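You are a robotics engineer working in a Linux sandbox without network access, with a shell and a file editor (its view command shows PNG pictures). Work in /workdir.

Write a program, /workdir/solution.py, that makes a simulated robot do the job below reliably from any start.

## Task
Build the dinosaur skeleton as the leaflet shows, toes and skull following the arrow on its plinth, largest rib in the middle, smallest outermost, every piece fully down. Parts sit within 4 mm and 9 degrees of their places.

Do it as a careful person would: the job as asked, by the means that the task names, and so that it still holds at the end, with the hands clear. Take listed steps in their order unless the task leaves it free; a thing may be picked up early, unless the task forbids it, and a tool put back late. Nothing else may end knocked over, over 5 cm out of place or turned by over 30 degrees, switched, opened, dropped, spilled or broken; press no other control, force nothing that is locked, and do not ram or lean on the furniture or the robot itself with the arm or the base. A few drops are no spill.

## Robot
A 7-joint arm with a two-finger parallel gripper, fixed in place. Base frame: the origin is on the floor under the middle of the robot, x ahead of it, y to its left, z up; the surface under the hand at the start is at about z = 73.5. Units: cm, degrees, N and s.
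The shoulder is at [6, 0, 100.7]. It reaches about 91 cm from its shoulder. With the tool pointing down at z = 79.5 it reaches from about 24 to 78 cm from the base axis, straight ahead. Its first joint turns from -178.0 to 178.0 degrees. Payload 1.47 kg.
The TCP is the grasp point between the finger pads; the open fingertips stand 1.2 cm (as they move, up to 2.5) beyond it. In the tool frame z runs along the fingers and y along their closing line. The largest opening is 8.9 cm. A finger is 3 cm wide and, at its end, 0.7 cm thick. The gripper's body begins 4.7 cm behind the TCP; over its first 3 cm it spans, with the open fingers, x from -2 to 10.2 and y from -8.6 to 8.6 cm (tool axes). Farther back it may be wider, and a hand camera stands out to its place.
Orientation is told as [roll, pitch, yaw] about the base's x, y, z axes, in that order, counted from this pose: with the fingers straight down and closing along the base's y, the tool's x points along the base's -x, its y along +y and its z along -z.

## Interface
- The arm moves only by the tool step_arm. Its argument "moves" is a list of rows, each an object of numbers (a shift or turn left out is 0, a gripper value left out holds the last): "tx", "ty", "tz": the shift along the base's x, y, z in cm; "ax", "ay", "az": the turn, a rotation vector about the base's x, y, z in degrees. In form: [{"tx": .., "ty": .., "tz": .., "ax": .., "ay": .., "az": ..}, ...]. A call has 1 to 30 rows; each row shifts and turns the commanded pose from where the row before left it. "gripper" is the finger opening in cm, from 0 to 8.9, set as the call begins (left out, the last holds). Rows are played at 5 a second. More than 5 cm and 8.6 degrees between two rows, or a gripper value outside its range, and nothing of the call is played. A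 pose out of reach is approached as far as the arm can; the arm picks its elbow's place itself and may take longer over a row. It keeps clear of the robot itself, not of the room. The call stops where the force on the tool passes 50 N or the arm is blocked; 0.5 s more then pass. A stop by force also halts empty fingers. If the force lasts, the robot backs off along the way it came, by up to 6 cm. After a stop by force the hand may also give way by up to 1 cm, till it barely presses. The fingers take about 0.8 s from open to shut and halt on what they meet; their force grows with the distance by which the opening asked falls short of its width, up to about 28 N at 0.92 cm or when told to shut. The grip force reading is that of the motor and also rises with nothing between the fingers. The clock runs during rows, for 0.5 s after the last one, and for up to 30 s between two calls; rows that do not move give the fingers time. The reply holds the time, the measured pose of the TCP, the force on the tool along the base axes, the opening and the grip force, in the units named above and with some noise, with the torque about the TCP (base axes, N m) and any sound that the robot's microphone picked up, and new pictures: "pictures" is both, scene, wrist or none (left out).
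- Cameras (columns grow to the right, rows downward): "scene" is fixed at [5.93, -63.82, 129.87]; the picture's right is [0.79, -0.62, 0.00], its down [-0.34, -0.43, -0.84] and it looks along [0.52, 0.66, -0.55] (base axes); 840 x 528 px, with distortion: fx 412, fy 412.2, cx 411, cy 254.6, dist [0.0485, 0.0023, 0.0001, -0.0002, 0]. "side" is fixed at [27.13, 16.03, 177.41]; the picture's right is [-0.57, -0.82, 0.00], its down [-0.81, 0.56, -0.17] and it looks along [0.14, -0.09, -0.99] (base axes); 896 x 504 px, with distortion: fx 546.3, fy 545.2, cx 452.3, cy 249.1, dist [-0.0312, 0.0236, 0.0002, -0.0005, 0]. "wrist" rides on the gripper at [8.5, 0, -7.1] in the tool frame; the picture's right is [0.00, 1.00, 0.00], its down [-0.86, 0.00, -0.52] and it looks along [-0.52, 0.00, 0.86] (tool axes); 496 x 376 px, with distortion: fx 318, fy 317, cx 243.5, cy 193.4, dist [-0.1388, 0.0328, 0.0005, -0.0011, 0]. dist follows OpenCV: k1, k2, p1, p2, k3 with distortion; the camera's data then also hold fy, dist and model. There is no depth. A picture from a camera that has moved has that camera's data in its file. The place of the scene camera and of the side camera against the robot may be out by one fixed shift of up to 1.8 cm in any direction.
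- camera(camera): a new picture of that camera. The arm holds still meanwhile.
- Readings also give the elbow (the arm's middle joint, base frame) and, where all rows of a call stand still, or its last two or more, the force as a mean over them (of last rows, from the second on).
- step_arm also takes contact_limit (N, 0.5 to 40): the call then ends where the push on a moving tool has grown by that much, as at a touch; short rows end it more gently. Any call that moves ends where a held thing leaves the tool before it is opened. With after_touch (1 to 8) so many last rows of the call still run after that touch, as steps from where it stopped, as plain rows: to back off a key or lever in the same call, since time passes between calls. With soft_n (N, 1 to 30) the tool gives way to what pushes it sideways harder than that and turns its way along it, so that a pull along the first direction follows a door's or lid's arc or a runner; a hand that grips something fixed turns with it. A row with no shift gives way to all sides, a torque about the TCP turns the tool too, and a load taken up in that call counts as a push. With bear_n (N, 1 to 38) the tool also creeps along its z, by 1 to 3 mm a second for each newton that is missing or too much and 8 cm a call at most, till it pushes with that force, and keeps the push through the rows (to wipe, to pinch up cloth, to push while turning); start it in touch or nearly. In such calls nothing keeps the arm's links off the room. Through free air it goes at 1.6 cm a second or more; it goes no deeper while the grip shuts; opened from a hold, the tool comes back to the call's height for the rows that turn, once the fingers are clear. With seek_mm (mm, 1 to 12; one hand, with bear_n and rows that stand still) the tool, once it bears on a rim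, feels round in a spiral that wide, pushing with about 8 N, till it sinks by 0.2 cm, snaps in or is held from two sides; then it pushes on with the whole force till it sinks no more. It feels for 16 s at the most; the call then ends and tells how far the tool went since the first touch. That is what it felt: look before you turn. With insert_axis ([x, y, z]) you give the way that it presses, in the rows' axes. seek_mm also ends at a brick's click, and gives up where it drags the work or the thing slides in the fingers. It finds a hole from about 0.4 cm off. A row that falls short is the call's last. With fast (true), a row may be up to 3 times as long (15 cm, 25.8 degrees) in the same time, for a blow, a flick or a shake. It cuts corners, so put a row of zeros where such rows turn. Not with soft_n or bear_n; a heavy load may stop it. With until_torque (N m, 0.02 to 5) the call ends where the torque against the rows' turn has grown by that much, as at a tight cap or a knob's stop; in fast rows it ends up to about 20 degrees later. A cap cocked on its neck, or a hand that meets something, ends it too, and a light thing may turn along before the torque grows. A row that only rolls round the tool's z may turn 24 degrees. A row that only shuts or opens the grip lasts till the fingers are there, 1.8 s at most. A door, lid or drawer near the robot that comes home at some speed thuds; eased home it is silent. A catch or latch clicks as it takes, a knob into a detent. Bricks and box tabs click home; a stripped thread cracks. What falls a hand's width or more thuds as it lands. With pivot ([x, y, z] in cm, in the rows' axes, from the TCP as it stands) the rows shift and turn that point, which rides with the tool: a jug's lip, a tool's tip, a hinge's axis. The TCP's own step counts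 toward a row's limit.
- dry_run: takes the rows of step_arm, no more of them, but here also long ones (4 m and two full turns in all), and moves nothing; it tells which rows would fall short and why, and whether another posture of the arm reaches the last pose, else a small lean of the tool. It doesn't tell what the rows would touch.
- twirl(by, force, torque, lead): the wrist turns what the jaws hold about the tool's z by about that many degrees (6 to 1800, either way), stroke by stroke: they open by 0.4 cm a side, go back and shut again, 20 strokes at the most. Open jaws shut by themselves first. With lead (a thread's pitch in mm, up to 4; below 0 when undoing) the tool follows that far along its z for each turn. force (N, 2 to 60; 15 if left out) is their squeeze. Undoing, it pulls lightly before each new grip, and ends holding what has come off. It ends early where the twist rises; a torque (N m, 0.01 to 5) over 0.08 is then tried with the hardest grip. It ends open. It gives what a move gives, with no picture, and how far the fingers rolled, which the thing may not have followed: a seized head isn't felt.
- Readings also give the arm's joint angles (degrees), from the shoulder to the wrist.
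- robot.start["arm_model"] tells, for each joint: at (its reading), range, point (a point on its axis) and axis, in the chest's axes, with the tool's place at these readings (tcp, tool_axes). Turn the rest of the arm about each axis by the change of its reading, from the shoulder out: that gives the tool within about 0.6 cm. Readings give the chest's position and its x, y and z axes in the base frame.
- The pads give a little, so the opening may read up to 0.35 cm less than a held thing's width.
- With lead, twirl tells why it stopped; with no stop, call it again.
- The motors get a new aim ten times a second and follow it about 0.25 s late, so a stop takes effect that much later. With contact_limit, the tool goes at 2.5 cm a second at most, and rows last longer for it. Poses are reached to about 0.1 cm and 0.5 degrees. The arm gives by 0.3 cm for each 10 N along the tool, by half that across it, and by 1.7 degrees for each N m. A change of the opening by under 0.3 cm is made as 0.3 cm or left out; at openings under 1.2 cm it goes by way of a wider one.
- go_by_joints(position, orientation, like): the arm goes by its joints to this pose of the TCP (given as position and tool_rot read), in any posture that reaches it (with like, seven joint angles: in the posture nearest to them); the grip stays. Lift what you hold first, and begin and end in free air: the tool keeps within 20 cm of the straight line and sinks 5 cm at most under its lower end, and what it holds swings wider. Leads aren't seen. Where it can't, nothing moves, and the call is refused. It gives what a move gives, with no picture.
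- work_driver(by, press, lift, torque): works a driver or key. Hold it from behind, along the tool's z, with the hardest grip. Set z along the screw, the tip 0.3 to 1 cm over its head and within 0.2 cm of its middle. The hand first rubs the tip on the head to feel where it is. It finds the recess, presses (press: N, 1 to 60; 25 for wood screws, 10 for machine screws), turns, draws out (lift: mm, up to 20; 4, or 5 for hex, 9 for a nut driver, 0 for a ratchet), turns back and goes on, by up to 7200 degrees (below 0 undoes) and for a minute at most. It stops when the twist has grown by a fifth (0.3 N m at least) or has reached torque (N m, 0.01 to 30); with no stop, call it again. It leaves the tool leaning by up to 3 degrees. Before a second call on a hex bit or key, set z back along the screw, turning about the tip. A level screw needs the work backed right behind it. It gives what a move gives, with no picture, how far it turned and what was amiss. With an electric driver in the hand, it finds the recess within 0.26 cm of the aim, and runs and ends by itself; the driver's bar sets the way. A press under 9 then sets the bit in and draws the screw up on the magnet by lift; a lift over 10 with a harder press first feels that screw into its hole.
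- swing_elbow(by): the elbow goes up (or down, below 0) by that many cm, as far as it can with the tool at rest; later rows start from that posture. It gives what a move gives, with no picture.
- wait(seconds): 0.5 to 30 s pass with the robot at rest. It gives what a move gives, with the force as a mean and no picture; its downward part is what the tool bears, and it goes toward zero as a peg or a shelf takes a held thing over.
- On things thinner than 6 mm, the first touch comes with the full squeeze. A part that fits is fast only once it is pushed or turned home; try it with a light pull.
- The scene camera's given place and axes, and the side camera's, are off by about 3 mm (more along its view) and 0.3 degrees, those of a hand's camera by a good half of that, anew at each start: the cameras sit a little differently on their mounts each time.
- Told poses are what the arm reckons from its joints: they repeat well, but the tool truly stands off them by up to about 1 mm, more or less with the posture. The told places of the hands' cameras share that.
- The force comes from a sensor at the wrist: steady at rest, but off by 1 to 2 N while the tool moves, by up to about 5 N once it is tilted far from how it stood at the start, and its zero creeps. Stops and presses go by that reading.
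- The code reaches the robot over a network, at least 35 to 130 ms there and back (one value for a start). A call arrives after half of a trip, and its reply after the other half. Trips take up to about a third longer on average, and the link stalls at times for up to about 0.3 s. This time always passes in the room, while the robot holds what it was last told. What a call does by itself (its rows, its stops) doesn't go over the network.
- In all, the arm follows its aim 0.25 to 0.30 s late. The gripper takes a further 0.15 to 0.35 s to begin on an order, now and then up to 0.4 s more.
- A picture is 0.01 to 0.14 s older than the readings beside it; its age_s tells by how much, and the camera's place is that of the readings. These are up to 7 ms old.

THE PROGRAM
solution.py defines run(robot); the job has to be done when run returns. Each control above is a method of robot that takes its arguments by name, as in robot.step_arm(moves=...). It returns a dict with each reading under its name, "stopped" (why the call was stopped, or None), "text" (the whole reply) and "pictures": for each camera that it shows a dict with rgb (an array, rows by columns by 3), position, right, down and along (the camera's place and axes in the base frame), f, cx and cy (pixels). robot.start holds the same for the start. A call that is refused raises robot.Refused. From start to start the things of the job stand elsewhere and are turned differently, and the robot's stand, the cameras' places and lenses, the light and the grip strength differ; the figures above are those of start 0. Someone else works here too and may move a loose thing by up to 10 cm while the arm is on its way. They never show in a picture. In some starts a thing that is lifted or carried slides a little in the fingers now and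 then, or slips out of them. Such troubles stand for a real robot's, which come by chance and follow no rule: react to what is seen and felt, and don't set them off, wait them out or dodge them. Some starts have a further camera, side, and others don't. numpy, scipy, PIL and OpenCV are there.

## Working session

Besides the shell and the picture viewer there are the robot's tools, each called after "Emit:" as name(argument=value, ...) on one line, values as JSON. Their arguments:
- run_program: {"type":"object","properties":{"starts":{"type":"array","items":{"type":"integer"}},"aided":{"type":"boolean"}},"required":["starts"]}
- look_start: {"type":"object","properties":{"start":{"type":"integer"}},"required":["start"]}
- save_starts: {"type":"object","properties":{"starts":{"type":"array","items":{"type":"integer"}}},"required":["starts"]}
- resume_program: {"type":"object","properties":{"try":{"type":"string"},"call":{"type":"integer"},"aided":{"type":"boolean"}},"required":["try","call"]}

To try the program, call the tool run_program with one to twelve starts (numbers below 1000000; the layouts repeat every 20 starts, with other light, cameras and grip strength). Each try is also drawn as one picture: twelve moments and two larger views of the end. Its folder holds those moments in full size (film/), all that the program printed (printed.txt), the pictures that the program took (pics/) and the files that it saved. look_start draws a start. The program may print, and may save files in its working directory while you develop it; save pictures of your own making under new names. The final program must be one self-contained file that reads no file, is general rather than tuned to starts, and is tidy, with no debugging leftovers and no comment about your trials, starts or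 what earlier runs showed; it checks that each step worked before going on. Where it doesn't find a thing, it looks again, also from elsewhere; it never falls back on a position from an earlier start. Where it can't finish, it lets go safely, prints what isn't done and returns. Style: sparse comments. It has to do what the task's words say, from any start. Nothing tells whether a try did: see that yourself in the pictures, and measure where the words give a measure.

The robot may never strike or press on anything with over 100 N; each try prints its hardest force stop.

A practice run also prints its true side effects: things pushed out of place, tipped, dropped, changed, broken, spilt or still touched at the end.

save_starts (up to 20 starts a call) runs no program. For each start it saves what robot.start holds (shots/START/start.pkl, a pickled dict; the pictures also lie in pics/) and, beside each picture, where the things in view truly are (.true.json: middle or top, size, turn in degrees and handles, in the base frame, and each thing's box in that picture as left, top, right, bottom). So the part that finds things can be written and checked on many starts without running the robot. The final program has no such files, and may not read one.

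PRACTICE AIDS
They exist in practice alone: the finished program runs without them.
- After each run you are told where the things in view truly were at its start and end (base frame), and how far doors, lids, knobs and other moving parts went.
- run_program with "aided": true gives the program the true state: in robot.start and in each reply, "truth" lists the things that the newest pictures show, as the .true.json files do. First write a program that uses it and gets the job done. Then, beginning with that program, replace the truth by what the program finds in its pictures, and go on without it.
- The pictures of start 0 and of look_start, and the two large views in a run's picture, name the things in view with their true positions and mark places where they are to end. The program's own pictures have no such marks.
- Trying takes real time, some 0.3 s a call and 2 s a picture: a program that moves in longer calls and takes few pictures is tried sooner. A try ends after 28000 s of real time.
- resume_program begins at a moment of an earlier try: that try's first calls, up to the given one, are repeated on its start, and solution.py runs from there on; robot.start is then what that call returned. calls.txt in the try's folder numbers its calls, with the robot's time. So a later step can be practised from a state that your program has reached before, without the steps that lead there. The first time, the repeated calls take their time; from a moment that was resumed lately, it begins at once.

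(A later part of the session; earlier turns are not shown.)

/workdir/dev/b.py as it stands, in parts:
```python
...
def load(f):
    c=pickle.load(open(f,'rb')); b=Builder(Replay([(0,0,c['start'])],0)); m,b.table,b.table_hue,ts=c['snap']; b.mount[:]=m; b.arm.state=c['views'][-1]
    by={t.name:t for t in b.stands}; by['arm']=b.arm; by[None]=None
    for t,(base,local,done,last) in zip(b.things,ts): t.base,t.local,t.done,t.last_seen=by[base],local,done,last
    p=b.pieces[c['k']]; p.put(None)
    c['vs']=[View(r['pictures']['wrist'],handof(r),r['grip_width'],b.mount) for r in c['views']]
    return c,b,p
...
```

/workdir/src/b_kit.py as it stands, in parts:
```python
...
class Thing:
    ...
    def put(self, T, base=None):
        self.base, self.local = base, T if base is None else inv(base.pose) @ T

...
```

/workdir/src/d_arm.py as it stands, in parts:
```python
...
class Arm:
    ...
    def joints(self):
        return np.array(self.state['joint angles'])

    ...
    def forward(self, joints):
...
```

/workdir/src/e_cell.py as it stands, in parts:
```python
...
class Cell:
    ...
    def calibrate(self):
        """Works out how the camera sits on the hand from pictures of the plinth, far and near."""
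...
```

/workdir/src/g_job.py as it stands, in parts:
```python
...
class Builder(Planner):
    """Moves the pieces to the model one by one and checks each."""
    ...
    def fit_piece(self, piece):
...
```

View /tmp/028_start404.png

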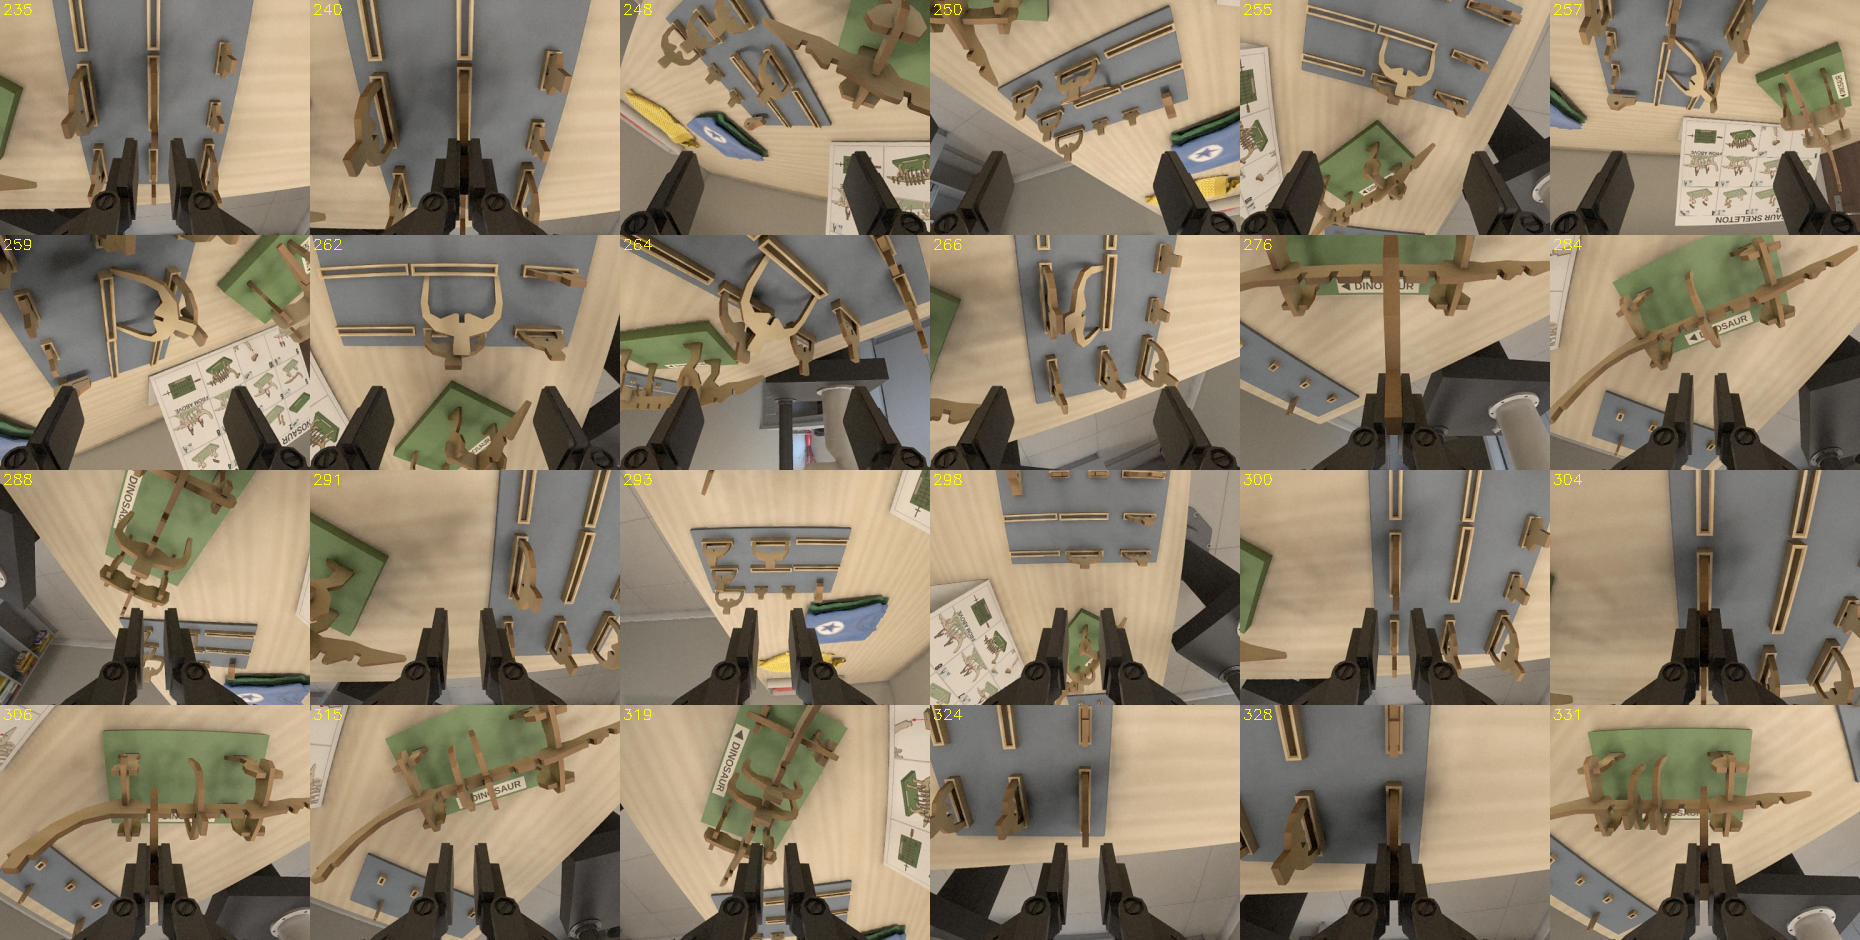

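View /tmp/028_start405.png

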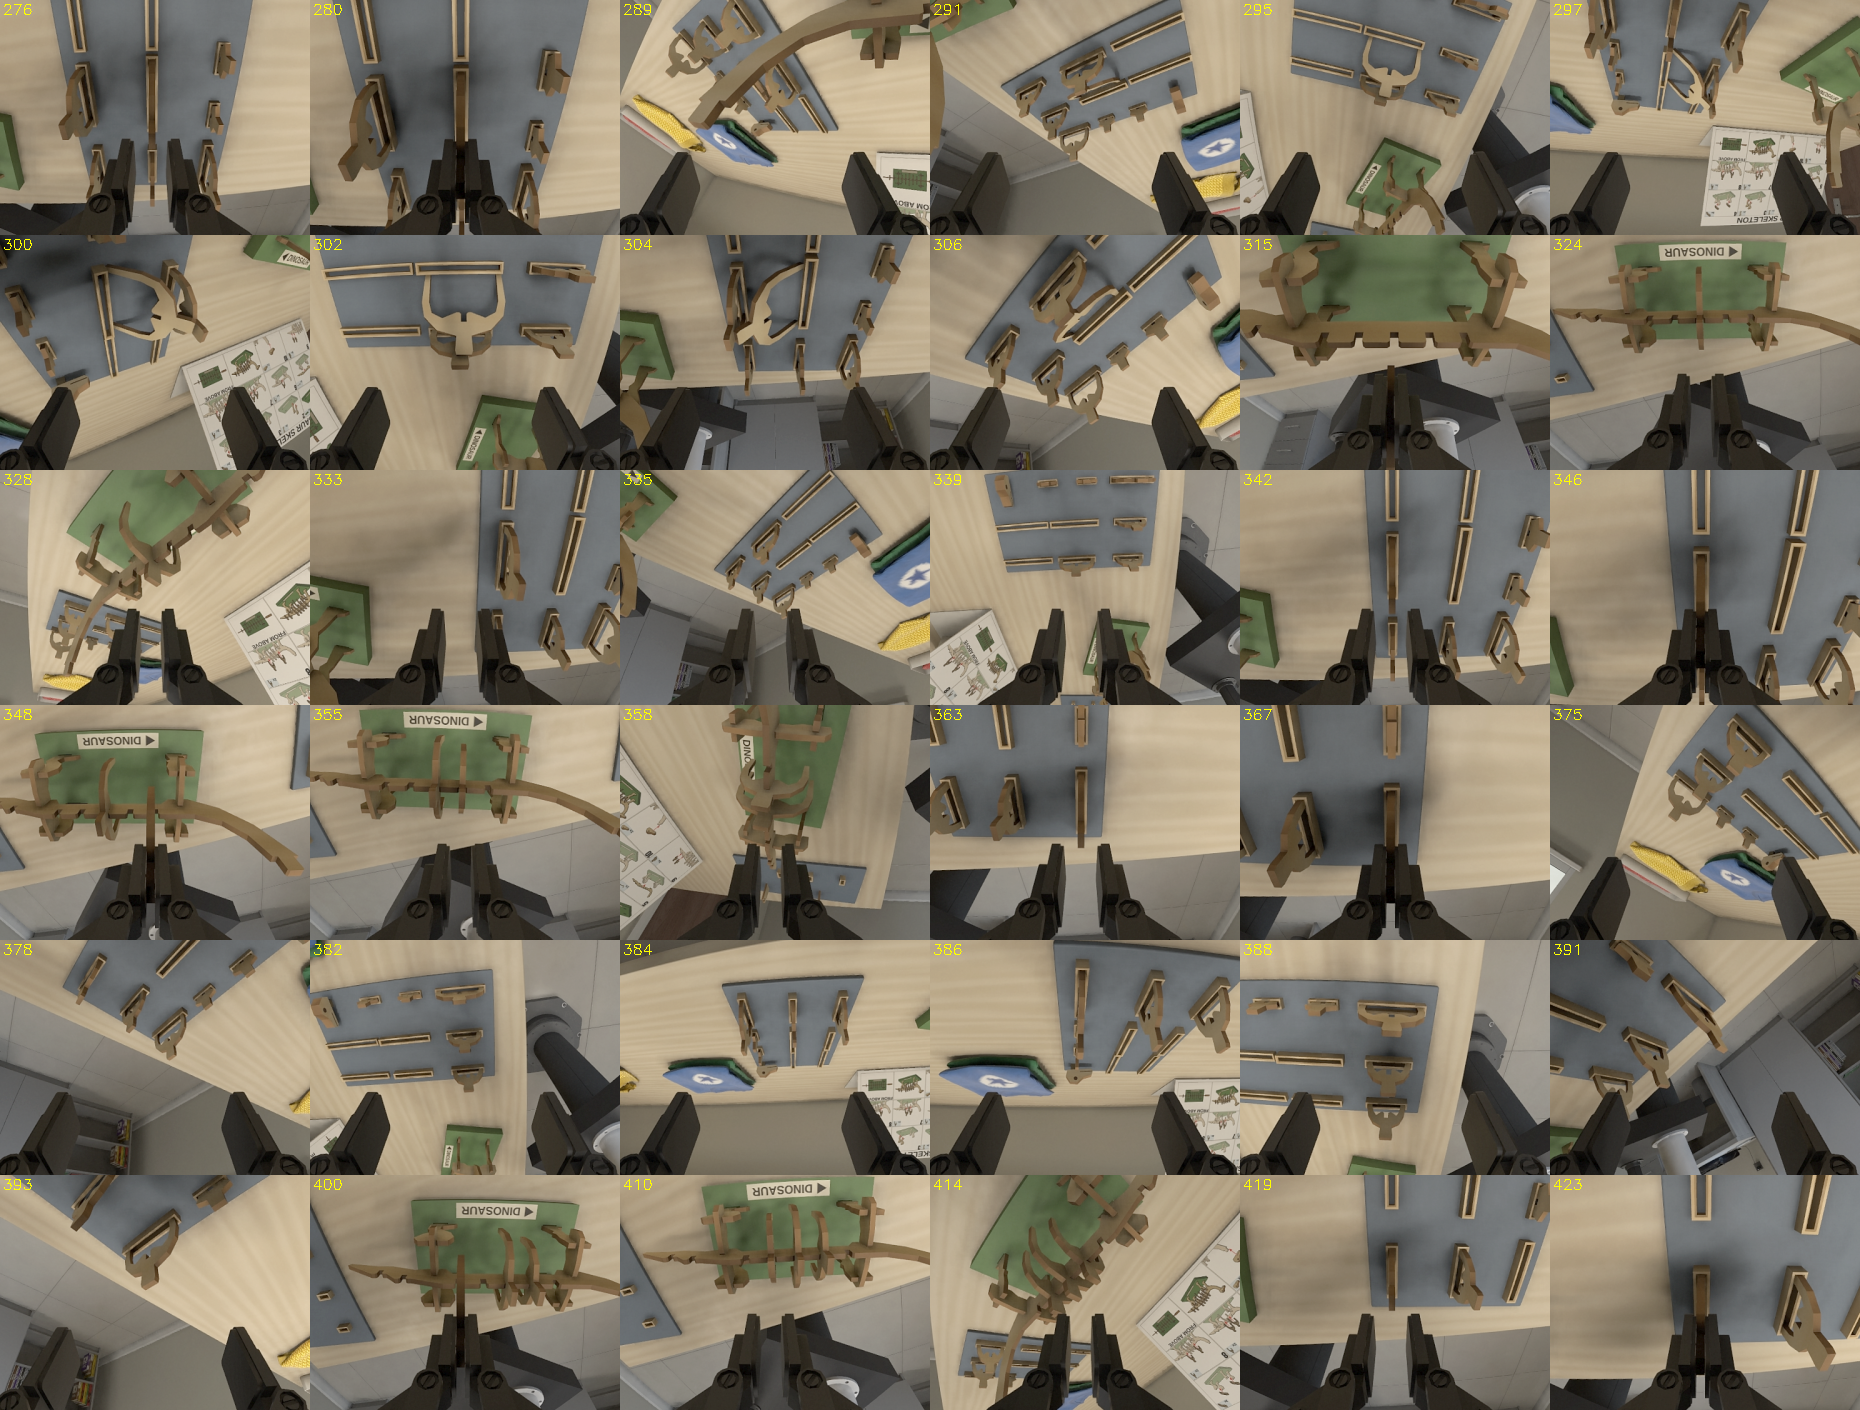

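```bash
cd /workdir && python3 - <<'EOF'
import json, numpy as np
for r,a,b in (('028_start404',291,300),('028_start405',333,342)):
    p=[np.array(json.load(open(f'runs/{r}/pics/{k}_wrist.json'))['position']) for k in (a,b)]
    print(r,p[1]-p[0],np.linalg.norm((p[1]-p[0])[:2]))
EOF
cp solution.py dev/final_v1.py; cat dev/build.py; cat dev/c.py dev/r.py dev/inj.sh; grep -n "dbg(" src/g_job.py src/f_plan.py | cut -c1-220; sed -n 255,280p runs/028_start404/calls.txt
```

```text
028_start404 [ 3.35 -4.67 -0.04] 5.747295015918358
028_start405 [ 3.69 -2.62 -0.13] 4.525538641974013
"""build.py [final | test_main.py]: joins src/*.py to solution.py; lines starting with dbg( are dropped in the final build"""
import sys,glob,re
src=''.join(open(f).read() for f in sorted(glob.glob('/workdir/src/*.py')))
if sys.argv[1:]==['final']:
    src=''.join(l for l in src.splitlines(True) if not l.strip().startswith('dbg(')).rstrip()+'\n'
else:
    for f in sys.argv[1:]: src+='\n'+open(f).read()
    src+=open('/workdir/dev/hook.py').read()
compile(src,'solution.py','exec')
open('/workdir/solution.py','w').write(src)
import sys,pickle,glob,numpy as np
d=sorted(glob.glob('/workdir/runs/*%s*'%sys.argv[1]))[-1]; L=pickle.load(open(d+'/rec.pkl','rb'))
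f=lambda v:' '.join('%g'%round(x,2) for x in v)
for i in range(int(sys.argv[2]),min(len(L),int(sys.argv[3])+1)):
    n,k,r=L[i]; k=dict(k); s=''
    if 'moves' in k: m=k.pop('moves'); v=np.array([[x.get(a,0) for a in('tx','ty','tz','ax','ay','az')] for x in m]).sum(0); s='%dx(%s)'%(len(m),f(v if abs(v[3:]).max()>.05 else v[:3]))
    if isinstance(r,str): print(i,n,k,r); continue
    print(i,s or n,' '.join('%s=%s'%(a[:4],b if isinstance(b,str) else round(b,2)) for a,b in k.items()) if n=='step_arm' else '','|',f(r['position']),'|',f(r['tool_rot']),'| F',f(r['ft_force']),'|',r['grip_width'],(r['stopped'] or '')[:int(sys.argv[4]) if sys.argv[4:] else 12],'OOR'*('out of reach' in r['text']))
"""exec me: rec(pattern) -> log list; vw(L,i,mount) -> View of call i; replay(pattern, upto) -> Builder after replaying"""
exec(open('/workdir/dev/w.py').read())
def rdir(p): return sorted(glob.glob('/workdir/runs/*%s'%p) or glob.glob('/workdir/runs/%s*'%p))[-1]
def rec(p): return pickle.load(open(rdir(p)+'/rec.pkl','rb'))
def handof(r):
    a,b,c=r['tool_rot']; return pose(*r['position'],c,b,a)@pose(z=-TIP)
def vw(L,i,mount=None):
    r=L[i][2]; return View(r['pictures']['wrist'],handof(r),r['grip_width'],np.eye(4) if mount is None else mount)
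class End(BaseException): pass
class Replay:
    class Refused(Exception): pass
    def __init__(s,L,upto): s.L=L; s.i=0; s.start=L[0][2]; s.upto=upto
    def __getattr__(s,name):
        def call(**k):
            s.i+=1
            if s.i>s.upto or s.i>=len(s.L): raise End()
            n,kk,r=s.L[s.i]
            if n!=name or kk.get('pictures')!=k.get('pictures'): print('DIVERGED at',s.i,n,name); raise End()
            if isinstance(r,str): raise s.Refused(r)
            return r
        return call
def replay(p,upto,quiet=True):
    global dbg
    L=rec(p); b=Builder(Replay(L,upto)); old=dbg
    if quiet: dbg=lambda *a:0
    try: b.build()
    except End: pass
    dbg=old
    return b,L
def gam(im): return (255*(np.asarray(im)/255.)**.7).astype(np.uint8)
def label(im,t): im=np.ascontiguousarray(im); cv2.putText(im,str(t),(3,14),0,.5,(255,255,0),1); return im

def restore(p,i,L=None):
    """the Builder as it stood when call i was made, with call i's reply as the arm's state"""
    L=L or rec(p); b=Builder(Replay(L,0)); m,b.table,b.table_hue,ts=L[i][2]['snap']; b.mount[:]=m; b.arm.state=L[i][2]
    by={t.name:t for t in b.stands}; by['arm']=b.arm; by[None]=None
    for t,(base,local,done,last) in zip(b.things,ts): t.base,t.local,t.done,t.last_seen=by[base],local,done,last
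    b.plan=Plan.__new__(Plan); b.plan.__dict__=pickle.load(open(rdir(p)+'/plan.pkl','rb')) or {}
    return b,L
def outline(im,v,shape,T,k=1,c=(0,255,255)):
    for r in apply(T,shape.rings): cv2.polylines(im,[fixed_point((v.project(r)+.5)*k-.5)],True,c,1,cv2.LINE_AA,3)
#!/bin/bash
# inj.sh "range(15)" 3 SEED
echo "DROPS_ = (list($1), $2); SEED_ = ${3:-0}" > /tmp/drops.py; python3 /workdir/dev/build.py /tmp/drops.py /workdir/dev/t_inj.py
src/g_job.py:34:        dbg('  gripped', arm.opening, p6(inv(goal) @ arm.hand), way)
src/g_job.py:72:        dbg('  put down', p6(inv(place) @ piece.pose))
src/g_job.py:126:        dbg('  slid', (before - piece.pose)[2, 3]) if abs(before - piece.pose)[2, 3] > 0.5 else 0
src/g_job.py:128:        dbg('  in hand', 0, 0, p6(inv(before) @ piece.pose)[:3])
src/g_job.py:139:                dbg('  support amiss', score)
src/g_job.py:145:            dbg('  support', score, shifts[-1] @ self.plinth.pose[:3, :3])
src/g_job.py:169:            dbg('  down', end, p6(inv(seat) @ piece.pose), bool(short))
src/g_job.py:185:            dbg('  down', 0.45 + goal[2, 3] - height, p6(inv(piece.aim) @ piece.pose), bool(short), load)
src/g_job.py:221:        dbg('  inspect', score, np.r_[(piece.middle - apply(aim, piece.shape.middle)[0]) @ aim[:3, :3], p6(inv(aim) @ T)[3:]], piece.name, piece.done)
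src/g_job.py:243:                dbg('  pressed', piece.name, arm.hand[2, 3] - top[2, 3])
src/g_job.py:306:                dbg('TROUBLE', piece.name, trouble)
src/g_job.py:328:                    dbg('=====', piece.name)
src/g_job.py:330:            dbg('===== review')
src/f_plan.py:68:        dbg('  choose', len(some), best[0], 'after', after[index], 'grip', p6(grip.pose), grip.width, grip.fault, 'lean', lean_of(hands[best[1]]))
src/f_plan.py:109:        dbg('  parking', rest, p6(ways.rests[rest])[3:], p6(places[cost.argmin()]), cost.min() - onward.min())
src/f_plan.py:134:                dbg('  stroke', p6(hands[k]), ways[picks[k]], cost[k])
255 533.5 s step_arm
256 535.7 s step_arm
257 537.8 s step_arm
258 538.6 s step_arm
259 543.5 s step_arm
260 544.3 s step_arm
261 545.8 s step_arm
262 547.8 s step_arm
263 548.6 s step_arm
264 551.6 s step_arm
265 553.7 s step_arm
266 555.3 s step_arm
267 557.2 s step_arm
268 558.0 s step_arm
269 559.9 s step_arm
270 563.5 s go_by_joints
271 565.3 s step_arm
272 566.1 s step_arm
273 568.5 s step_arm
274 570.4 s step_arm
275 572.1 s go_by_joints
276 574.6 s step_arm
277 575.4 s step_arm
278 576.3 s step_arm
279 578.6 s step_arm
280 580.8 s step_arm
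```

```bash
cd /workdir && python3 dev/build.py && cat dev/hook.py dev/t_inj.py
```

```text
# ==== development recorder
import pickle as _pickle, time as _time, traceback as _tb
_run = run
class _Rec:
    def __init__(s, robot):
        s._r = robot; s.start = robot.start; s.Refused = robot.Refused; s.log = [('start', {}, robot.start)]
    def __getattr__(s, name):
        f = getattr(s._r, name)
        def call(**k):
            try: r = _state['inject'](f, name, k) if 'inject' in _state else f(**k)
            except s.Refused as e:
                s.log.append((name, k, 'REFUSED ' + str(e))); dbg('REFUSED', name, e); raise
            b = _state.get('b')
            if b is not None:
                r = dict(r, snap=(b.mount.copy(), b.table, b.table_hue, [(t.base.name if t.base in b.things else t.base and 'arm', None if t.local is None else t.local.copy(), getattr(t, 'done', 0), getattr(t, 'last_seen', None)) for t in b.things]))
            s.log.append((name, k, r)); _state['n'] = len(s.log) - 1; _state['t'] = r.get('time_s', _state['t'])
            if r.get('truth'): _state['truth'] = r['truth']
            return r
        return call
_state = {'n': 0, 't': 0, 'f': None, 'truth': None}
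_init = Cell.__init__
def _init2(s, robot): _init(s, robot); _state['b'] = s
Cell.__init__ = _init2
def dbg(*a):
    with np.printoptions(precision=2, suppress=True, linewidth=200):
        print('[%d %.0f]' % (_state['n'], _state['t']), *[round(float(x), 2) if isinstance(x, (float, np.floating)) else x for x in a], file=_state['f'], flush=True)
import warnings; warnings.filterwarnings('ignore', 'Gimbal')
def p6(T):
    return np.r_[T[:3, 3], Rotation.from_matrix(T[:3, :3]).as_euler('xyz', degrees=True)[::-1]]
def run(robot):
    r = _Rec(robot); _state['f'] = None if type(robot).__name__ == 'Replay' else open('log.txt', 'w'); t = _time.process_time()
    try: _run(r)
    except Exception: dbg(_tb.format_exc()); print(_tb.format_exc()[-600:])
    finally:
        dbg('cpu', _time.process_time() - t)
        if _state['f'] and _state.get('b'): _pickle.dump(_state['b'].plan and _state['b'].plan.__dict__, open('plan.pkl', 'wb'))
        if _state['f']: _pickle.dump(r.log, open('rec.pkl', 'wb'))

# test: lets go of chosen pieces somewhere on the way
DROPS = DROPS_
def _inject(f, name, k):
    b = _state.get('b')
    if 'rng' not in _state:
        _state['rng'] = np.random.default_rng(int(abs(b.arm.state['pictures']['wrist']['rgb'].sum())) + SEED_)
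        _state['todo'] = set(_state['rng'].choice(DROPS[0], DROPS[1], replace=False).tolist())
        dbg('TODO', _state['todo'])
    p = b.held
    if name == 'step_arm' and p and b.arm.holding and b.pieces.index(p) in _state['todo'] and len(k['moves']) > 9 and 'contact_limit' not in k:
        _state['todo'].discard(b.pieces.index(p))
        n = int(_state['rng'].integers(5, len(k['moves']) + 1))
        r = f(moves=k['moves'][:n])
        if r['stopped']: return r
        f(moves=[{'tx': 0.0}] * 3, gripper=r['grip_width'] + 0.5)
        r = f(moves=[{'tx': 0.0}] * 4, gripper=0.0)
        dbg('INJECTED', n, len(k['moves']), r['position'], r['grip_width'])
        return r
    return f(**k)
_run0 = run
def run(robot):
    _state['inject'] = _inject
    _run0(robot)
```

Emit:
run_program(starts=[404,405], aided=true)

```text
start 404: the program ran to its end; ended at 972 s after 469 calls; force stops 0; side effects: none; picture: runs/030_start404/film.png
truly, at the start (base frame, cm): dinosaur plinth middle [40.2, 35.5, 74.5], turned -85.0 degrees; thin leg middle [7.4, 44.5, 78.8], turned -46.0 degrees; thin leg middle [12.4, 49.4, 78.8], turned -46.0 degrees; thick leg middle [17.6, 54.1, 78.8], turned -46.0 degrees; thick leg middle [22.6, 59.0, 78.8], turned -46.0 degrees; cross bar middle [60.1, 24.8, 75.6], turned -52.0 degrees; cross bar middle [64.4, 19.3, 75.6], turned -52.0 degrees; backbone middle [9.1, 57.7, 81.2], turned -136.0 degrees; small rib middle [44.6, 12.5, 77.6], turned -52.0 degrees; medium rib middle [53.3, 1.5, 78.1], turned -52.0 degrees; large rib middle [56.8, 13.2, 78.7], turned -52.0 degrees; medium rib middle [52.4, 18.7, 78.1], turned -52.0 degrees; small rib middle [48.9, 7.0, 77.6], turned -52.0 degrees; tail bone middle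 [59.2, 6.2, 76.1], turned -52.0 degrees; tail bone middle [64.2, 10.2, 76.1], turned -52.0 degrees; skull middle [69.3, 15.1, 77.0], turned -52.0 degrees
truly, at the end (base frame, cm): dinosaur plinth middle [40.2, 35.5, 74.5], turned -85.0 degrees; thin leg middle [36.2, 42.4, 78.8], turned -85.0 degrees; thin leg middle [43.0, 43.0, 78.8], turned -85.0 degrees; thick leg middle [37.4, 28.3, 78.8], turned -85.0 degrees; thick leg middle [44.2, 28.9, 78.8], turned -85.0 degrees; cross bar middle [39.7, 42.5, 82.6], turned -85.0 degrees; cross bar middle [40.8, 28.6, 82.6], turned -85.0 degrees; backbone middle [40.4, 34.1, 86.4], turned -85.0 degrees; small rib middle [39.8, 40.2, 84.2], turned -85.0 degrees; medium rib middle [40.4, 33.3, 83.6], turned -85.0 degrees; large rib middle [40.2, 35.5, 83.1], turned -86.0 degrees; medium rib middle [40.1, 37.9, 83.6], turned -85.0 degrees; small rib middle [40.6, 31.0, 84.2], turned -85.0 degrees; tail bone middle [41.3, 22.8, 83.0], turned -86.0 degrees; tail bone middle [41.1, 25.6, 84.2], turned -85.0 degrees; skull middle [39.1, 50.2, 92.7], turned -85.0 degrees
Trouble with the medium rib: it slipped out of the fingers.
The skeleton is complete.

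start 405: the program ran to its end; ended at 1063 s after 531 calls; force stops 0; side effects: none; picture: runs/030_start405/film.png
truly, at the start (base frame, cm): dinosaur plinth middle [35.7, 26.3, 74.5], turned 117.0 degrees; thin leg middle [11.4, 42.7, 78.8], turned -53.0 degrees; thin leg middle [17.0, 46.9, 78.8], turned -53.0 degrees; thick leg middle [22.6, 51.0, 78.8], turned -53.0 degrees; thick leg middle [28.2, 55.2, 78.8], turned -53.0 degrees; cross bar middle [63.3, 19.6, 75.6], turned -50.0 degrees; cross bar middle [67.8, 14.2, 75.6], turned -50.0 degrees; backbone middle [14.6, 55.5, 81.2], turned -143.0 degrees; small rib middle [48.1, 6.9, 77.6], turned -50.0 degrees; medium rib middle [57.1, -3.9, 78.1], turned -50.0 degrees; large rib middle [60.3, 7.9, 78.7], turned -50.0 degrees; medium rib middle [55.8, 13.3, 78.1], turned -50.0 degrees; small rib middle [52.6, 1.5, 77.6], turned -50.0 degrees; tail bone middle [62.8, 1.0, 76.1], turned -50.0 degrees; tail bone middle [67.8, 5.1, 76.1], turned -50.0 degrees; skull middle [72.8, 10.1, 77.0], turned -50.0 degrees
truly, at the end (base frame, cm): dinosaur plinth middle [35.7, 26.3, 74.5], turned 117.0 degrees; thin leg middle [42.0, 21.5, 78.8], turned 117.0 degrees; thin leg middle [36.0, 18.4, 78.8], turned 117.0 degrees; thick leg middle [35.5, 34.1, 78.8], turned 117.0 degrees; thick leg middle [29.5, 30.9, 78.8], turned 117.0 degrees; cross bar middle [38.9, 20.1, 82.6], turned -63.0 degrees; cross bar middle [32.5, 32.5, 82.6], turned -63.0 degrees; backbone middle [35.0, 27.7, 86.4], turned 117.0 degrees; small rib middle [37.8, 22.3, 84.2], turned -63.0 degrees; medium rib middle [34.7, 28.4, 83.6], turned -63.0 degrees; large rib middle [35.7, 26.4, 83.1], turned -62.0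 degrees; medium rib middle [36.8, 24.3, 83.6], turned -63.0 degrees; small rib middle [33.6, 30.4, 84.2], turned -63.0 degrees; tail bone middle [29.8, 37.7, 83.0], turned -63.0 degrees; tail bone middle [31.1, 35.2, 84.2], turned -63.0 degrees; skull middle [42.5, 13.4, 92.7], turned 117.0 degrees
Trouble with the cross bar: it slipped out of the fingers.
Trouble with the cross bar: it slipped out of the fingers.
Trouble with the medium rib: it slipped out of the fingers.
The skeleton is complete.
```

```bash
cd /workdir && ls dev/*.py | tr '\n' ' '; echo; cat runs/028_start404/pics/248_wrist.json | cut -c1-600; echo; for r in 404 405; do ls runs/028_start$r/pics | grep wrist.png | awk '{print NR": "$0}' | sed -n '48,53p' | tr '\n' ' '; echo; done; sed -n 222,250p runs/028_start404/calls.txt | tr '\n' ';'; echo; sed -n 250,290p runs/028_start405/calls.txt | tr '\n' ';'
```

```text
dev/aid1.py dev/b.py dev/br.py dev/build.py dev/bv.py dev/c.py dev/cal1.py dev/dims.py dev/ed.py dev/ev1.py dev/f1.py dev/final_v1.py dev/hook.py dev/l.py dev/m1.py dev/m2.py dev/m3.py dev/m4.py dev/mkbench.py dev/o.py dev/p.py dev/r.py dev/s.py dev/slides.py dev/st.py dev/sum1.py dev/t_collect.py dev/t_drop.py dev/t_flat.py dev/t_inj.py dev/t_probe.py dev/tab.py dev/tab2.py dev/u.py dev/v1.py dev/v2.py dev/w.py dev/xlib.py 
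{"position": [31.26, 25.45, 95.44], "right": [-0.0643, 0.9087, -0.4124], "down": [0.5006, 0.3869, 0.7744], "along": [0.8632, -0.1567, -0.4798], "f": 318.0, "cx": 243.5, "cy": 193.4, "fy": 317.0, "dist": [-0.1388, 0.0328, 0.0005, -0.0011, 0], "model": "radial", "age_s": 0.083}

48: 230_wrist.png 49: 235_wrist.png 50: 240_wrist.png 51: 248_wrist.png 52: 250_wrist.png 53: 255_wrist.png 
48: 271_wrist.png 49: 276_wrist.png 50: 280_wrist.png 51: 289_wrist.png 52: 291_wrist.png 53: 295_wrist.png 
222 457.4 s step_arm;223 458.3 s step_arm;224 465.7 s step_arm;225 468.1 s step_arm;226 468.9 s step_arm;227 473.8 s step_arm;228 474.6 s step_arm;229 476.6 s step_arm;230 483.4 s step_arm;231 484.6 s step_arm;232 485.5 s step_arm;233 486.9 s step_arm;234 489.7 s step_arm;235 493.6 s step_arm;236 495.6 s step_arm;237 497.4 s step_arm;238 499.5 s step_arm;239 500.4 s step_arm;240 502.2 s step_arm;241 505.6 s go_by_joints;242 507.5 s step_arm;243 508.3 s step_arm;244 510.9 s step_arm;245 514.1 s step_arm;246 515.0 s step_arm;247 519.9 s step_arm;248 520.7 s step_arm;249 522.0 s step_arm;250 525.6 s go_by_joints;
250 477.2 s step_arm;251 480.1 s go_by_joints;252 481.7 s step_arm;253 482.5 s step_arm;254 487.8 s step_arm;255 488.6 s step_arm;256 495.1 s step_arm;257 495.9 s step_arm;258 500.5 s step_arm;259 501.2 s step_arm;260 505.0 s step_arm;261 505.8 s step_arm;262 508.8 s step_arm;263 509.5 s step_arm;264 516.3 s step_arm;265 519.9 s step_arm;266 520.8 s step_arm;267 525.5 s step_arm;268 527.7 s step_arm;269 534.5 s step_arm;270 536.9 s step_arm;271 537.6 s step_arm;272 539.8 s step_arm;273 542.5 s step_arm;274 546.5 s step_arm;275 547.5 s step_arm;276 549.3 s step_arm;277 551.0 s step_arm;278 553.3 s step_arm;279 554.1 s step_arm;280 555.9 s step_arm;281 558.8 s go_by_joints;282 560.5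 s step_arm;283 561.3 s step_arm;284 564.1 s step_arm;285 565.9 s step_arm;286 568.3 s go_by_joints;287 570.7 s step_arm;288 571.4 s step_arm;289 575.2 s step_arm;290 575.9 s step_arm;
```

```bash
cd /workdir && cat > dev/t_resume.py <<'EOF'
# test: the first FIRST pieces are on the model, the next one has fallen
FIRST = 7
def _build(self):
    for p in self.pieces[:FIRST]:
        p.base, p.local, p.done = self.plinth, p.seat.local, True
    p = self.pieces[FIRST]
    p.put(None)
    self.calibrate()
    p.last_seen = p.socket.pose
    self.fit_piece(p)
Builder.build = _build
EOF
python3 dev/build.py dev/t_resume.py
```

```text
(no output)
```

Emit:
resume_program(try="028_start404", call=237, aided=true)

```text
start 404: the program ran to its end; ended at 852 s after 123 calls; force stops 0; side effects: none; picture: runs/031_start404/film.png
truly, at the start (base frame, cm): dinosaur plinth middle [40.2, 35.5, 74.5], turned -85.0 degrees; thin leg middle [7.4, 44.5, 78.8], turned -46.0 degrees; thin leg middle [12.4, 49.4, 78.8], turned -46.0 degrees; thick leg middle [17.6, 54.1, 78.8], turned -46.0 degrees; thick leg middle [22.6, 59.0, 78.8], turned -46.0 degrees; cross bar middle [60.1, 24.8, 75.6], turned -52.0 degrees; cross bar middle [64.4, 19.3, 75.6], turned -52.0 degrees; backbone middle [9.1, 57.7, 81.2], turned -136.0 degrees; small rib middle [44.6, 12.5, 77.6], turned -52.0 degrees; medium rib middle [53.3, 1.5, 78.1], turned -52.0 degrees; large rib middle [56.8, 13.2, 78.7], turned -52.0 degrees; medium rib middle [52.4, 18.7, 78.1], turned -52.0 degrees; small rib middle [48.9, 7.0, 77.6], turned -52.0 degrees; tail bone middle [59.2, 6.2, 76.1], turned -52.0 degrees; tail bone middle [64.2, 10.2, 76.1], turned -52.0 degrees; skull middle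 [69.3, 15.1, 77.0], turned -52.0 degrees
truly, at the end (base frame, cm): dinosaur plinth middle [40.2, 35.5, 74.5], turned -85.0 degrees; thin leg middle [36.2, 42.4, 78.8], turned -85.0 degrees; thin leg middle [43.0, 43.0, 78.8], turned -85.0 degrees; thick leg middle [37.4, 28.3, 78.8], turned -85.0 degrees; thick leg middle [44.2, 28.9, 78.8], turned -85.0 degrees; cross bar middle [39.6, 42.5, 82.6], turned -85.0 degrees; cross bar middle [40.8, 28.6, 82.6], turned -85.0 degrees; backbone middle [40.3, 34.1, 86.4], turned -85.0 degrees; small rib middle [47.8, 7.9, 77.8], turned -52.0 degrees; medium rib middle [56.5, -3.1, 78.1], turned -52.0 degrees; large rib middle [40.2, 35.6, 83.1], turned -85.0 degrees; medium rib middle [55.7, 14.0, 78.1], turned -52.0 degrees; small rib middle [52.1, 2.4, 77.8], turned -52.0 degrees; tail bone middle [62.4, 1.5, 76.1], turned -52.0 degrees; tail bone middle [67.5, 5.5, 76.1], turned -52.0 degrees; skull middle [72.6, 10.3, 77.0], turned -52.0 degrees
Not in place: medium rib, medium rib, small rib, small rib, tail bone, tail bone, skull
```

```bash
cd /workdir && cut -c1-200 runs/031_start404/log.txt | grep -n -E "choose|gripped|TROUBLE|found|down" ; python3 - <<'EOF'
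import pickle
L=pickle.load(open('/workdir/runs/031_start404/rec.pkl','rb'))
last=None
for i,(n,k,r) in enumerate(L):
    if isinstance(r,str) or not r.get('truth'): continue
    t=[x for x in r['truth'] if x.get('name')=='skull']
    if t:
        m=t[0].get('middle')
        if m!=last: print(i,m); last=m
EOF
grep -n "def way_out" -A22 src/f_plan.py
```

```text
6:[22 554] REFUSED go_by_joints it found no way there; nothing moved
12:[102 798] REFUSED go_by_joints it found no way there; nothing moved
13:[102 798] REFUSED go_by_joints it found no way there; nothing moved
14:[118 836] REFUSED go_by_joints it found no way there; nothing moved
15:[118 836] REFUSED go_by_joints it found no way there; nothing moved
27:    def way_out(self, hand, balls, *but):
28-        """The direction of the clearest straight way from this pose to free air, and what speaks against it."""
29-        ways = [UP, hand[:3, 2]] + [unit(pose(yaw=yaw_of(hand) + yaw)[:3, 0] + 0.2 * UP) for yaw in range(0, 360, 45)]
30-        shifts = [[way * min(s, 10) + UP * max(0, s - 10) for s in np.arange(0.8, 20, 0.6)] for way in ways]
31-        hands = np.tile(hand, (len(ways), len(shifts[0]), 1, 1))
32-        hands[..., :3, 3] += shifts
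33-        if self.gaps(hands[0], balls, *but).min() > 0.1:
34-            return UP, 0.0
35-        room = self.gaps(hands, balls, *but).reshape(len(ways), -1)
36-        cost = np.maximum(0, 0.1 - room).sum(1) * 2 + np.minimum(np.arange(len(ways)), 2) / 4
37-        return ways[cost.argmin()], cost.min()
38-
39-    def lift_way(self, piece, hand, width):
40-        if lean_of(piece.pose) < 12 and (piece.base is not None or piece.within(3, 20)):
41-            return UP, 0.0
42-        return self.way_out(hand, np.r_[hand_balls(width), piece.balls(inv(hand) @ piece.pose)], piece, *self.racks)
43-
44-    def choose(self, piece):
45-        """A grip, if there is room for one, and the way round to seat the piece, if that grip allows it."""
46-        ways = self.handling(piece)
47-        seating, rolls = self.seating(piece)
48-        after = ways.costs(seating.min(0))[0]
49-        hands = piece.pose @ ways.poses
```

```bash
cd /workdir && python3 - <<'EOF'
import pickle,glob,os
L=pickle.load(open('/workdir/runs/030_start404/rec.pkl','rb'))
pics=[int(os.path.basename(f)[:3]) for f in sorted(glob.glob('runs/030_start404/pics/*wrist.png'))][1:]
calls=[i for i,(n,k,r) in enumerate(L) if k.get('pictures')]
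for c,p in list(zip(calls,pics))[::10]: print(c,p,p-c,sum(n=='go_by_joints' for n,_,_ in L[:c]))
for r,ps in (('404',(240,248,266,276)),('405',(280,289,306,315))):
    ls=[l.split() for l in open(f'runs/028_start{r}/calls.txt')]
    g=0
    for l in ls:
        g+=l[3]=='go_by_joints'
        if int(l[0])+g in ps: print(r,'pic',int(l[0])+g,'call',l[0],l[1])
EOF
```

```text
3 3 0 1
28 36 8 7
75 96 21 10
123 154 31 14
168 204 36 17
216 256 40 21
251 294 43 25
298 346 48 29
341 391 50 32
385 437 52 36
441 496 55 40
404 pic 240 call 217 442.5
404 pic 248 call 225 468.1
404 pic 266 call 242 507.5
404 pic 276 call 251 526.9
405 pic 280 call 258 500.5
405 pic 289 call 267 525.5
405 pic 306 call 283 561.3
405 pic 315 call 291 577.3
```

```bash
cd /workdir && python3 - <<'EOF'
for r,a,b in (('404',190,236),('405',225,275)):
    ls=[l.split() for l in open(f'runs/028_start{r}/calls.txt')]
    print(r,' '.join('%s:%.1f%s'%(ls[i][0],float(ls[i][1])-float(ls[i-1][1]),'J'*(ls[i][3]!='step_arm')) for i in range(a,b)))
EOF
```

```text
404 191:2.4 192:1.3 193:2.5J 194:2.4 195:0.8 196:0.9 197:2.2 198:2.1 199:0.8 200:2.4 201:1.2 202:1.6 203:2.7 204:1.4 205:3.0J 206:2.1 207:0.8 208:4.6 209:0.8 210:1.9 211:3.1J 212:1.6 213:0.8 214:4.7 215:0.8 216:6.5 217:0.9 218:4.6 219:0.8 220:4.3 221:0.8 222:4.4 223:0.9 224:7.4 225:2.4 226:0.8 227:4.9 228:0.8 229:2.0 230:6.8 231:1.2 232:0.9 233:1.4 234:2.8 235:3.9 236:2.0
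405 226:0.8 227:1.2 228:3.0J 229:1.2 230:0.7 231:2.4 232:1.1 233:2.1J 234:2.4 235:0.7 236:0.9 237:2.1 238:2.2 239:0.7 240:2.6 241:1.2 242:1.6 243:2.5 244:1.2 245:2.9J 246:1.9 247:0.8 248:3.3 249:0.8 250:1.8 251:2.9J 252:1.6 253:0.8 254:5.3 255:0.8 256:6.5 257:0.8 258:4.6 259:0.7 260:3.8 261:0.8 262:3.0 263:0.7 264:6.8 265:3.6 266:0.9 267:4.7 268:2.2 269:6.8 270:2.4 271:0.7 272:2.2 273:2.7 274:4.0 275:1.0
```

Emit:
resume_program(try="028_start404", call=203, aided=true)

```text
start 404: the program ran to its end; ended at 446 s after 30 calls; force stops 0; side effects: none; picture: runs/032_start404/film.png
truly, at the start (base frame, cm): dinosaur plinth middle [40.2, 35.5, 74.5], turned -85.0 degrees; thin leg middle [7.4, 44.5, 78.8], turned -46.0 degrees; thin leg middle [12.4, 49.4, 78.8], turned -46.0 degrees; thick leg middle [17.6, 54.1, 78.8], turned -46.0 degrees; thick leg middle [22.6, 59.0, 78.8], turned -46.0 degrees; cross bar middle [60.1, 24.8, 75.6], turned -52.0 degrees; cross bar middle [64.4, 19.3, 75.6], turned -52.0 degrees; backbone middle [9.1, 57.7, 81.2], turned -136.0 degrees; small rib middle [44.6, 12.5, 77.6], turned -52.0 degrees; medium rib middle [53.3, 1.5, 78.1], turned -52.0 degrees; large rib middle [56.8, 13.2, 78.7], turned -52.0 degrees; medium rib middle [52.4, 18.7, 78.1], turned -52.0 degrees; small rib middle [48.9, 7.0, 77.6], turned -52.0 degrees; tail bone middle [59.2, 6.2, 76.1], turned -52.0 degrees; tail bone middle [64.2, 10.2, 76.1], turned -52.0 degrees; skull middle [69.3, 15.1, 77.0], turned -52.0 degrees
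truly, at the end (base frame, cm): dinosaur plinth middle [40.2, 35.5, 74.5], turned -85.0 degrees; thin leg middle [36.2, 42.4, 78.8], turned -85.0 degrees; thin leg middle [43.0, 43.0, 78.8], turned -85.0 degrees; thick leg middle [37.5, 28.3, 78.8], turned -85.0 degrees; thick leg middle [44.2, 28.9, 78.8], turned -85.0 degrees; cross bar middle [39.6, 42.5, 82.6], turned -85.0 degrees; cross bar middle [40.8, 28.6, 82.6], turned -85.0 degrees; backbone middle [40.3, 34.1, 86.4], turned -85.0 degrees; small rib middle [44.5, 12.5, 77.8], turned -51.0 degrees; medium rib middle [53.3, 1.6, 78.1], turned -51.0 degrees; large rib middle [53.7, 15.8, 77.6], turned -51.0 degrees; medium rib middle [52.2, 18.9, 78.2], turned -51.0 degrees; small rib middle [48.9, 7.0, 77.8], turned -51.0 degrees; tail bone middle [59.1, 6.2, 76.1], turned -51.0 degrees; tail bone middle [64.2, 10.3, 76.1], turned -51.0 degrees; skull middle [69.3, 15.2, 77.0], turned -51.0 degrees
Stopped: the plinth or a rack is not to be seen
Not in place: large rib, medium rib, medium rib, small rib, small rib, tail bone, tail bone, skull
```

```bash
cd /workdir && d=$(ls -d runs/032_*); cut -c1-200 $d/log.txt | grep -E "choose|gripped|TROUBLE|found|down"; n=$(grep gripped $d/log.txt | head -1 | sed 's/^\[\([0-9]*\).*/\1/'); python3 dev/c.py 032_ $((n-5)) $((n+2)) | cut -c1-220
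```

```text
[5 418] REFUSED go_by_joints it found no way there; nothing moved
[7 419] REFUSED go_by_joints it found no way there; nothing moved
[10 421] REFUSED go_by_joints it found no way there; nothing moved
[23 441] REFUSED go_by_joints it found no way there; nothing moved
[25 442] REFUSED go_by_joints it found no way there; nothing moved
[27 443] REFUSED go_by_joints it found no way there; nothing moved
-5 go_by_joints {'position': [27.189894890074488, 30.2623061503348, 113.76576946759162], 'like': [32.6400287116708, -60.43093112753729, 0.0, 135.47865715498247, 9.24580808470846, 81.7512248287505, -169.5778602664725], 'o
-4 1x(0 0 0) pict=wrist | 36.28 -21.21 113.75 | 0 24.7 145.1 | F 0.1 -0.2 -0.6 | 8.87  
-3 go_by_joints {'position': [-9.612978458254752, 33.48214035349398, 113.76576946759162], 'like': [92.64002871167078, -60.43093112753721, 0.0, 135.47865715498241, 9.245808084708491, 81.7512248287505, -169.5778602664725],
-2 1x(0 0 0) pict=wrist | 36.28 -21.21 113.75 | 0 24.7 145.1 | F 0.1 -0.2 -0.6 | 8.87  
-1 1x(0 0 1)  | 36.27 -21.17 114.75 | 0.1 24.7 145.1 | F 0.2 -0.1 -0.7 | 8.87  
0 start  | 53.32 18.25 99.98 | -0.1 0.1 -147.8 | F 0.1 0.2 -0.8 | 8.87  
1 6x(0 0 8.02)  | 53.29 18.24 107.95 | 0 0.1 -147.8 | F 0.3 0 -0.6 | 8.87  
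2 go_by_joints  | 37.77 -31.82 113.74 | 0 25.1 135.1 | F 0.3 0 -0.6 | 8.87  
```

```bash
cd /workdir && python3 - <<'EOF'
s=open('dev/t_resume.py').read()
s=s.replace("def _build(self):\n","def _build(self):\n    a = self.arm; a.home = np.eye(4); a.home = inv(a.forward(a.joints[None])[0][0]) @ a.hand\n")
open('dev/t_resume.py','w').write(s)
EOF
python3 dev/build.py dev/t_resume.py
```

```text
(no output)
```

Emit:
resume_program(try="028_start404", call=203, aided=true)

```text
start 404: the program ran to its end; ended at 584 s after 78 calls; force stops 0; side effects: none; picture: runs/033_start404/film.png
truly, at the start (base frame, cm): dinosaur plinth middle [40.2, 35.5, 74.5], turned -85.0 degrees; thin leg middle [7.4, 44.5, 78.8], turned -46.0 degrees; thin leg middle [12.4, 49.4, 78.8], turned -46.0 degrees; thick leg middle [17.6, 54.1, 78.8], turned -46.0 degrees; thick leg middle [22.6, 59.0, 78.8], turned -46.0 degrees; cross bar middle [60.1, 24.8, 75.6], turned -52.0 degrees; cross bar middle [64.4, 19.3, 75.6], turned -52.0 degrees; backbone middle [9.1, 57.7, 81.2], turned -136.0 degrees; small rib middle [44.6, 12.5, 77.6], turned -52.0 degrees; medium rib middle [53.3, 1.5, 78.1], turned -52.0 degrees; large rib middle [56.8, 13.2, 78.7], turned -52.0 degrees; medium rib middle [52.4, 18.7, 78.1], turned -52.0 degrees; small rib middle [48.9, 7.0, 77.6], turned -52.0 degrees; tail bone middle [59.2, 6.2, 76.1], turned -52.0 degrees; tail bone middle [64.2, 10.2, 76.1], turned -52.0 degrees; skull middle [69.3, 15.1, 77.0], turned -52.0 degrees
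truly, at the end (base frame, cm): dinosaur plinth middle [40.2, 35.5, 74.5], turned -85.0 degrees; thin leg middle [36.2, 42.4, 78.8], turned -85.0 degrees; thin leg middle [43.0, 43.0, 78.8], turned -85.0 degrees; thick leg middle [37.4, 28.3, 78.8], turned -85.0 degrees; thick leg middle [44.2, 28.9, 78.8], turned -85.0 degrees; cross bar middle [39.6, 42.5, 82.6], turned -85.0 degrees; cross bar middle [40.8, 28.6, 82.6], turned -85.0 degrees; backbone middle [40.3, 34.1, 86.4], turned -85.0 degrees; small rib middle [47.9, 7.6, 77.8], turned -51.0 degrees; medium rib middle [56.7, -3.3, 78.1], turned -51.0 degrees; large rib middle [40.2, 35.6, 83.1], turned -85.0 degrees; medium rib middle [55.7, 13.8, 78.1], turned -51.0 degrees; small rib middle [52.3, 2.1, 77.8], turned -51.0 degrees; tail bone middle [62.6, 1.4, 76.1], turned -51.0 degrees; tail bone middle [67.6, 5.5, 76.1], turned -51.0 degrees; skull middle [72.6, 10.4, 77.0], turned -51.0 degrees
Not in place: medium rib, medium rib, small rib, small rib, tail bone, tail bone, skull
```

```bash
cd /workdir && d=$(ls -d runs/033_*); cut -c1-200 $d/log.txt | grep -E "choose|gripped|TROUBLE|found|down"; n=$(grep gripped $d/log.txt | head -1 | sed 's/^\[\([0-9]*\).*/\1/'); python3 dev/c.py 033_ $((n-4)) $((n+2)) | cut -c1-220
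```

```text
[51 519]   choose 46 3.28 after 0.25 grip [ -4.85   0.     4.29 180.   -15.     0.  ] 0.5 2.08 lean 46.73
[59 544]   gripped 0.48 [-0.07  0.03  0.05  0.07 -0.19  0.26] [-0.23  0.69  0.69]
[69 564]   down -0.3 [ 0.02  0.   -0.03  0.02 -0.19  0.  ] False
55 9x(0.02 0.1 -16.53 -0.08 0.09 -0.11)  | 47.01 22.05 86.69 | 46 -10.4 -152.2 | F 0.4 0.6 -0.4 | 2.07  
56 1x(0.15 -0.63 -0.63 0.15 0.1 0.15)  | 47.14 21.41 86.03 | 45.6 -10.5 -152 | F 0.1 0.3 -0.4 | 2.07  
57 20x(2.28 -6.92 -6.82 -0.15 -0.17 0.03) cont=4 | 49.31 14.37 79.21 | 46.1 -10.6 -152.2 | F 0.3 0.3 -0.9 | 2.07  
58 1x(0.11 0.13 -0.01)  | 49.48 14.54 79.23 | 46.1 -10.6 -152.1 | F 0.1 0.1 -0.9 | 2.07  
59 5x(0 0 0) grip=0.0 | 49.48 14.55 79.24 | 46.1 -10.6 -152.1 | F 0.2 0 -0.6 | 0.48  
60 30x(-10.77 15.2 18.24 38.08 10.57 -27.94)  | 38.66 29.75 97.41 | 7.2 -11.6 -174.4 | F 0.3 0.2 -1 | 0.51  
61 3x(-2.45 3.52 -4.08 6.71 3.94 -2.23)  | 36.22 33.26 93.39 | -0.2 -15 -175.1 | F 0.1 0.4 -0.8 | 0.51  
```

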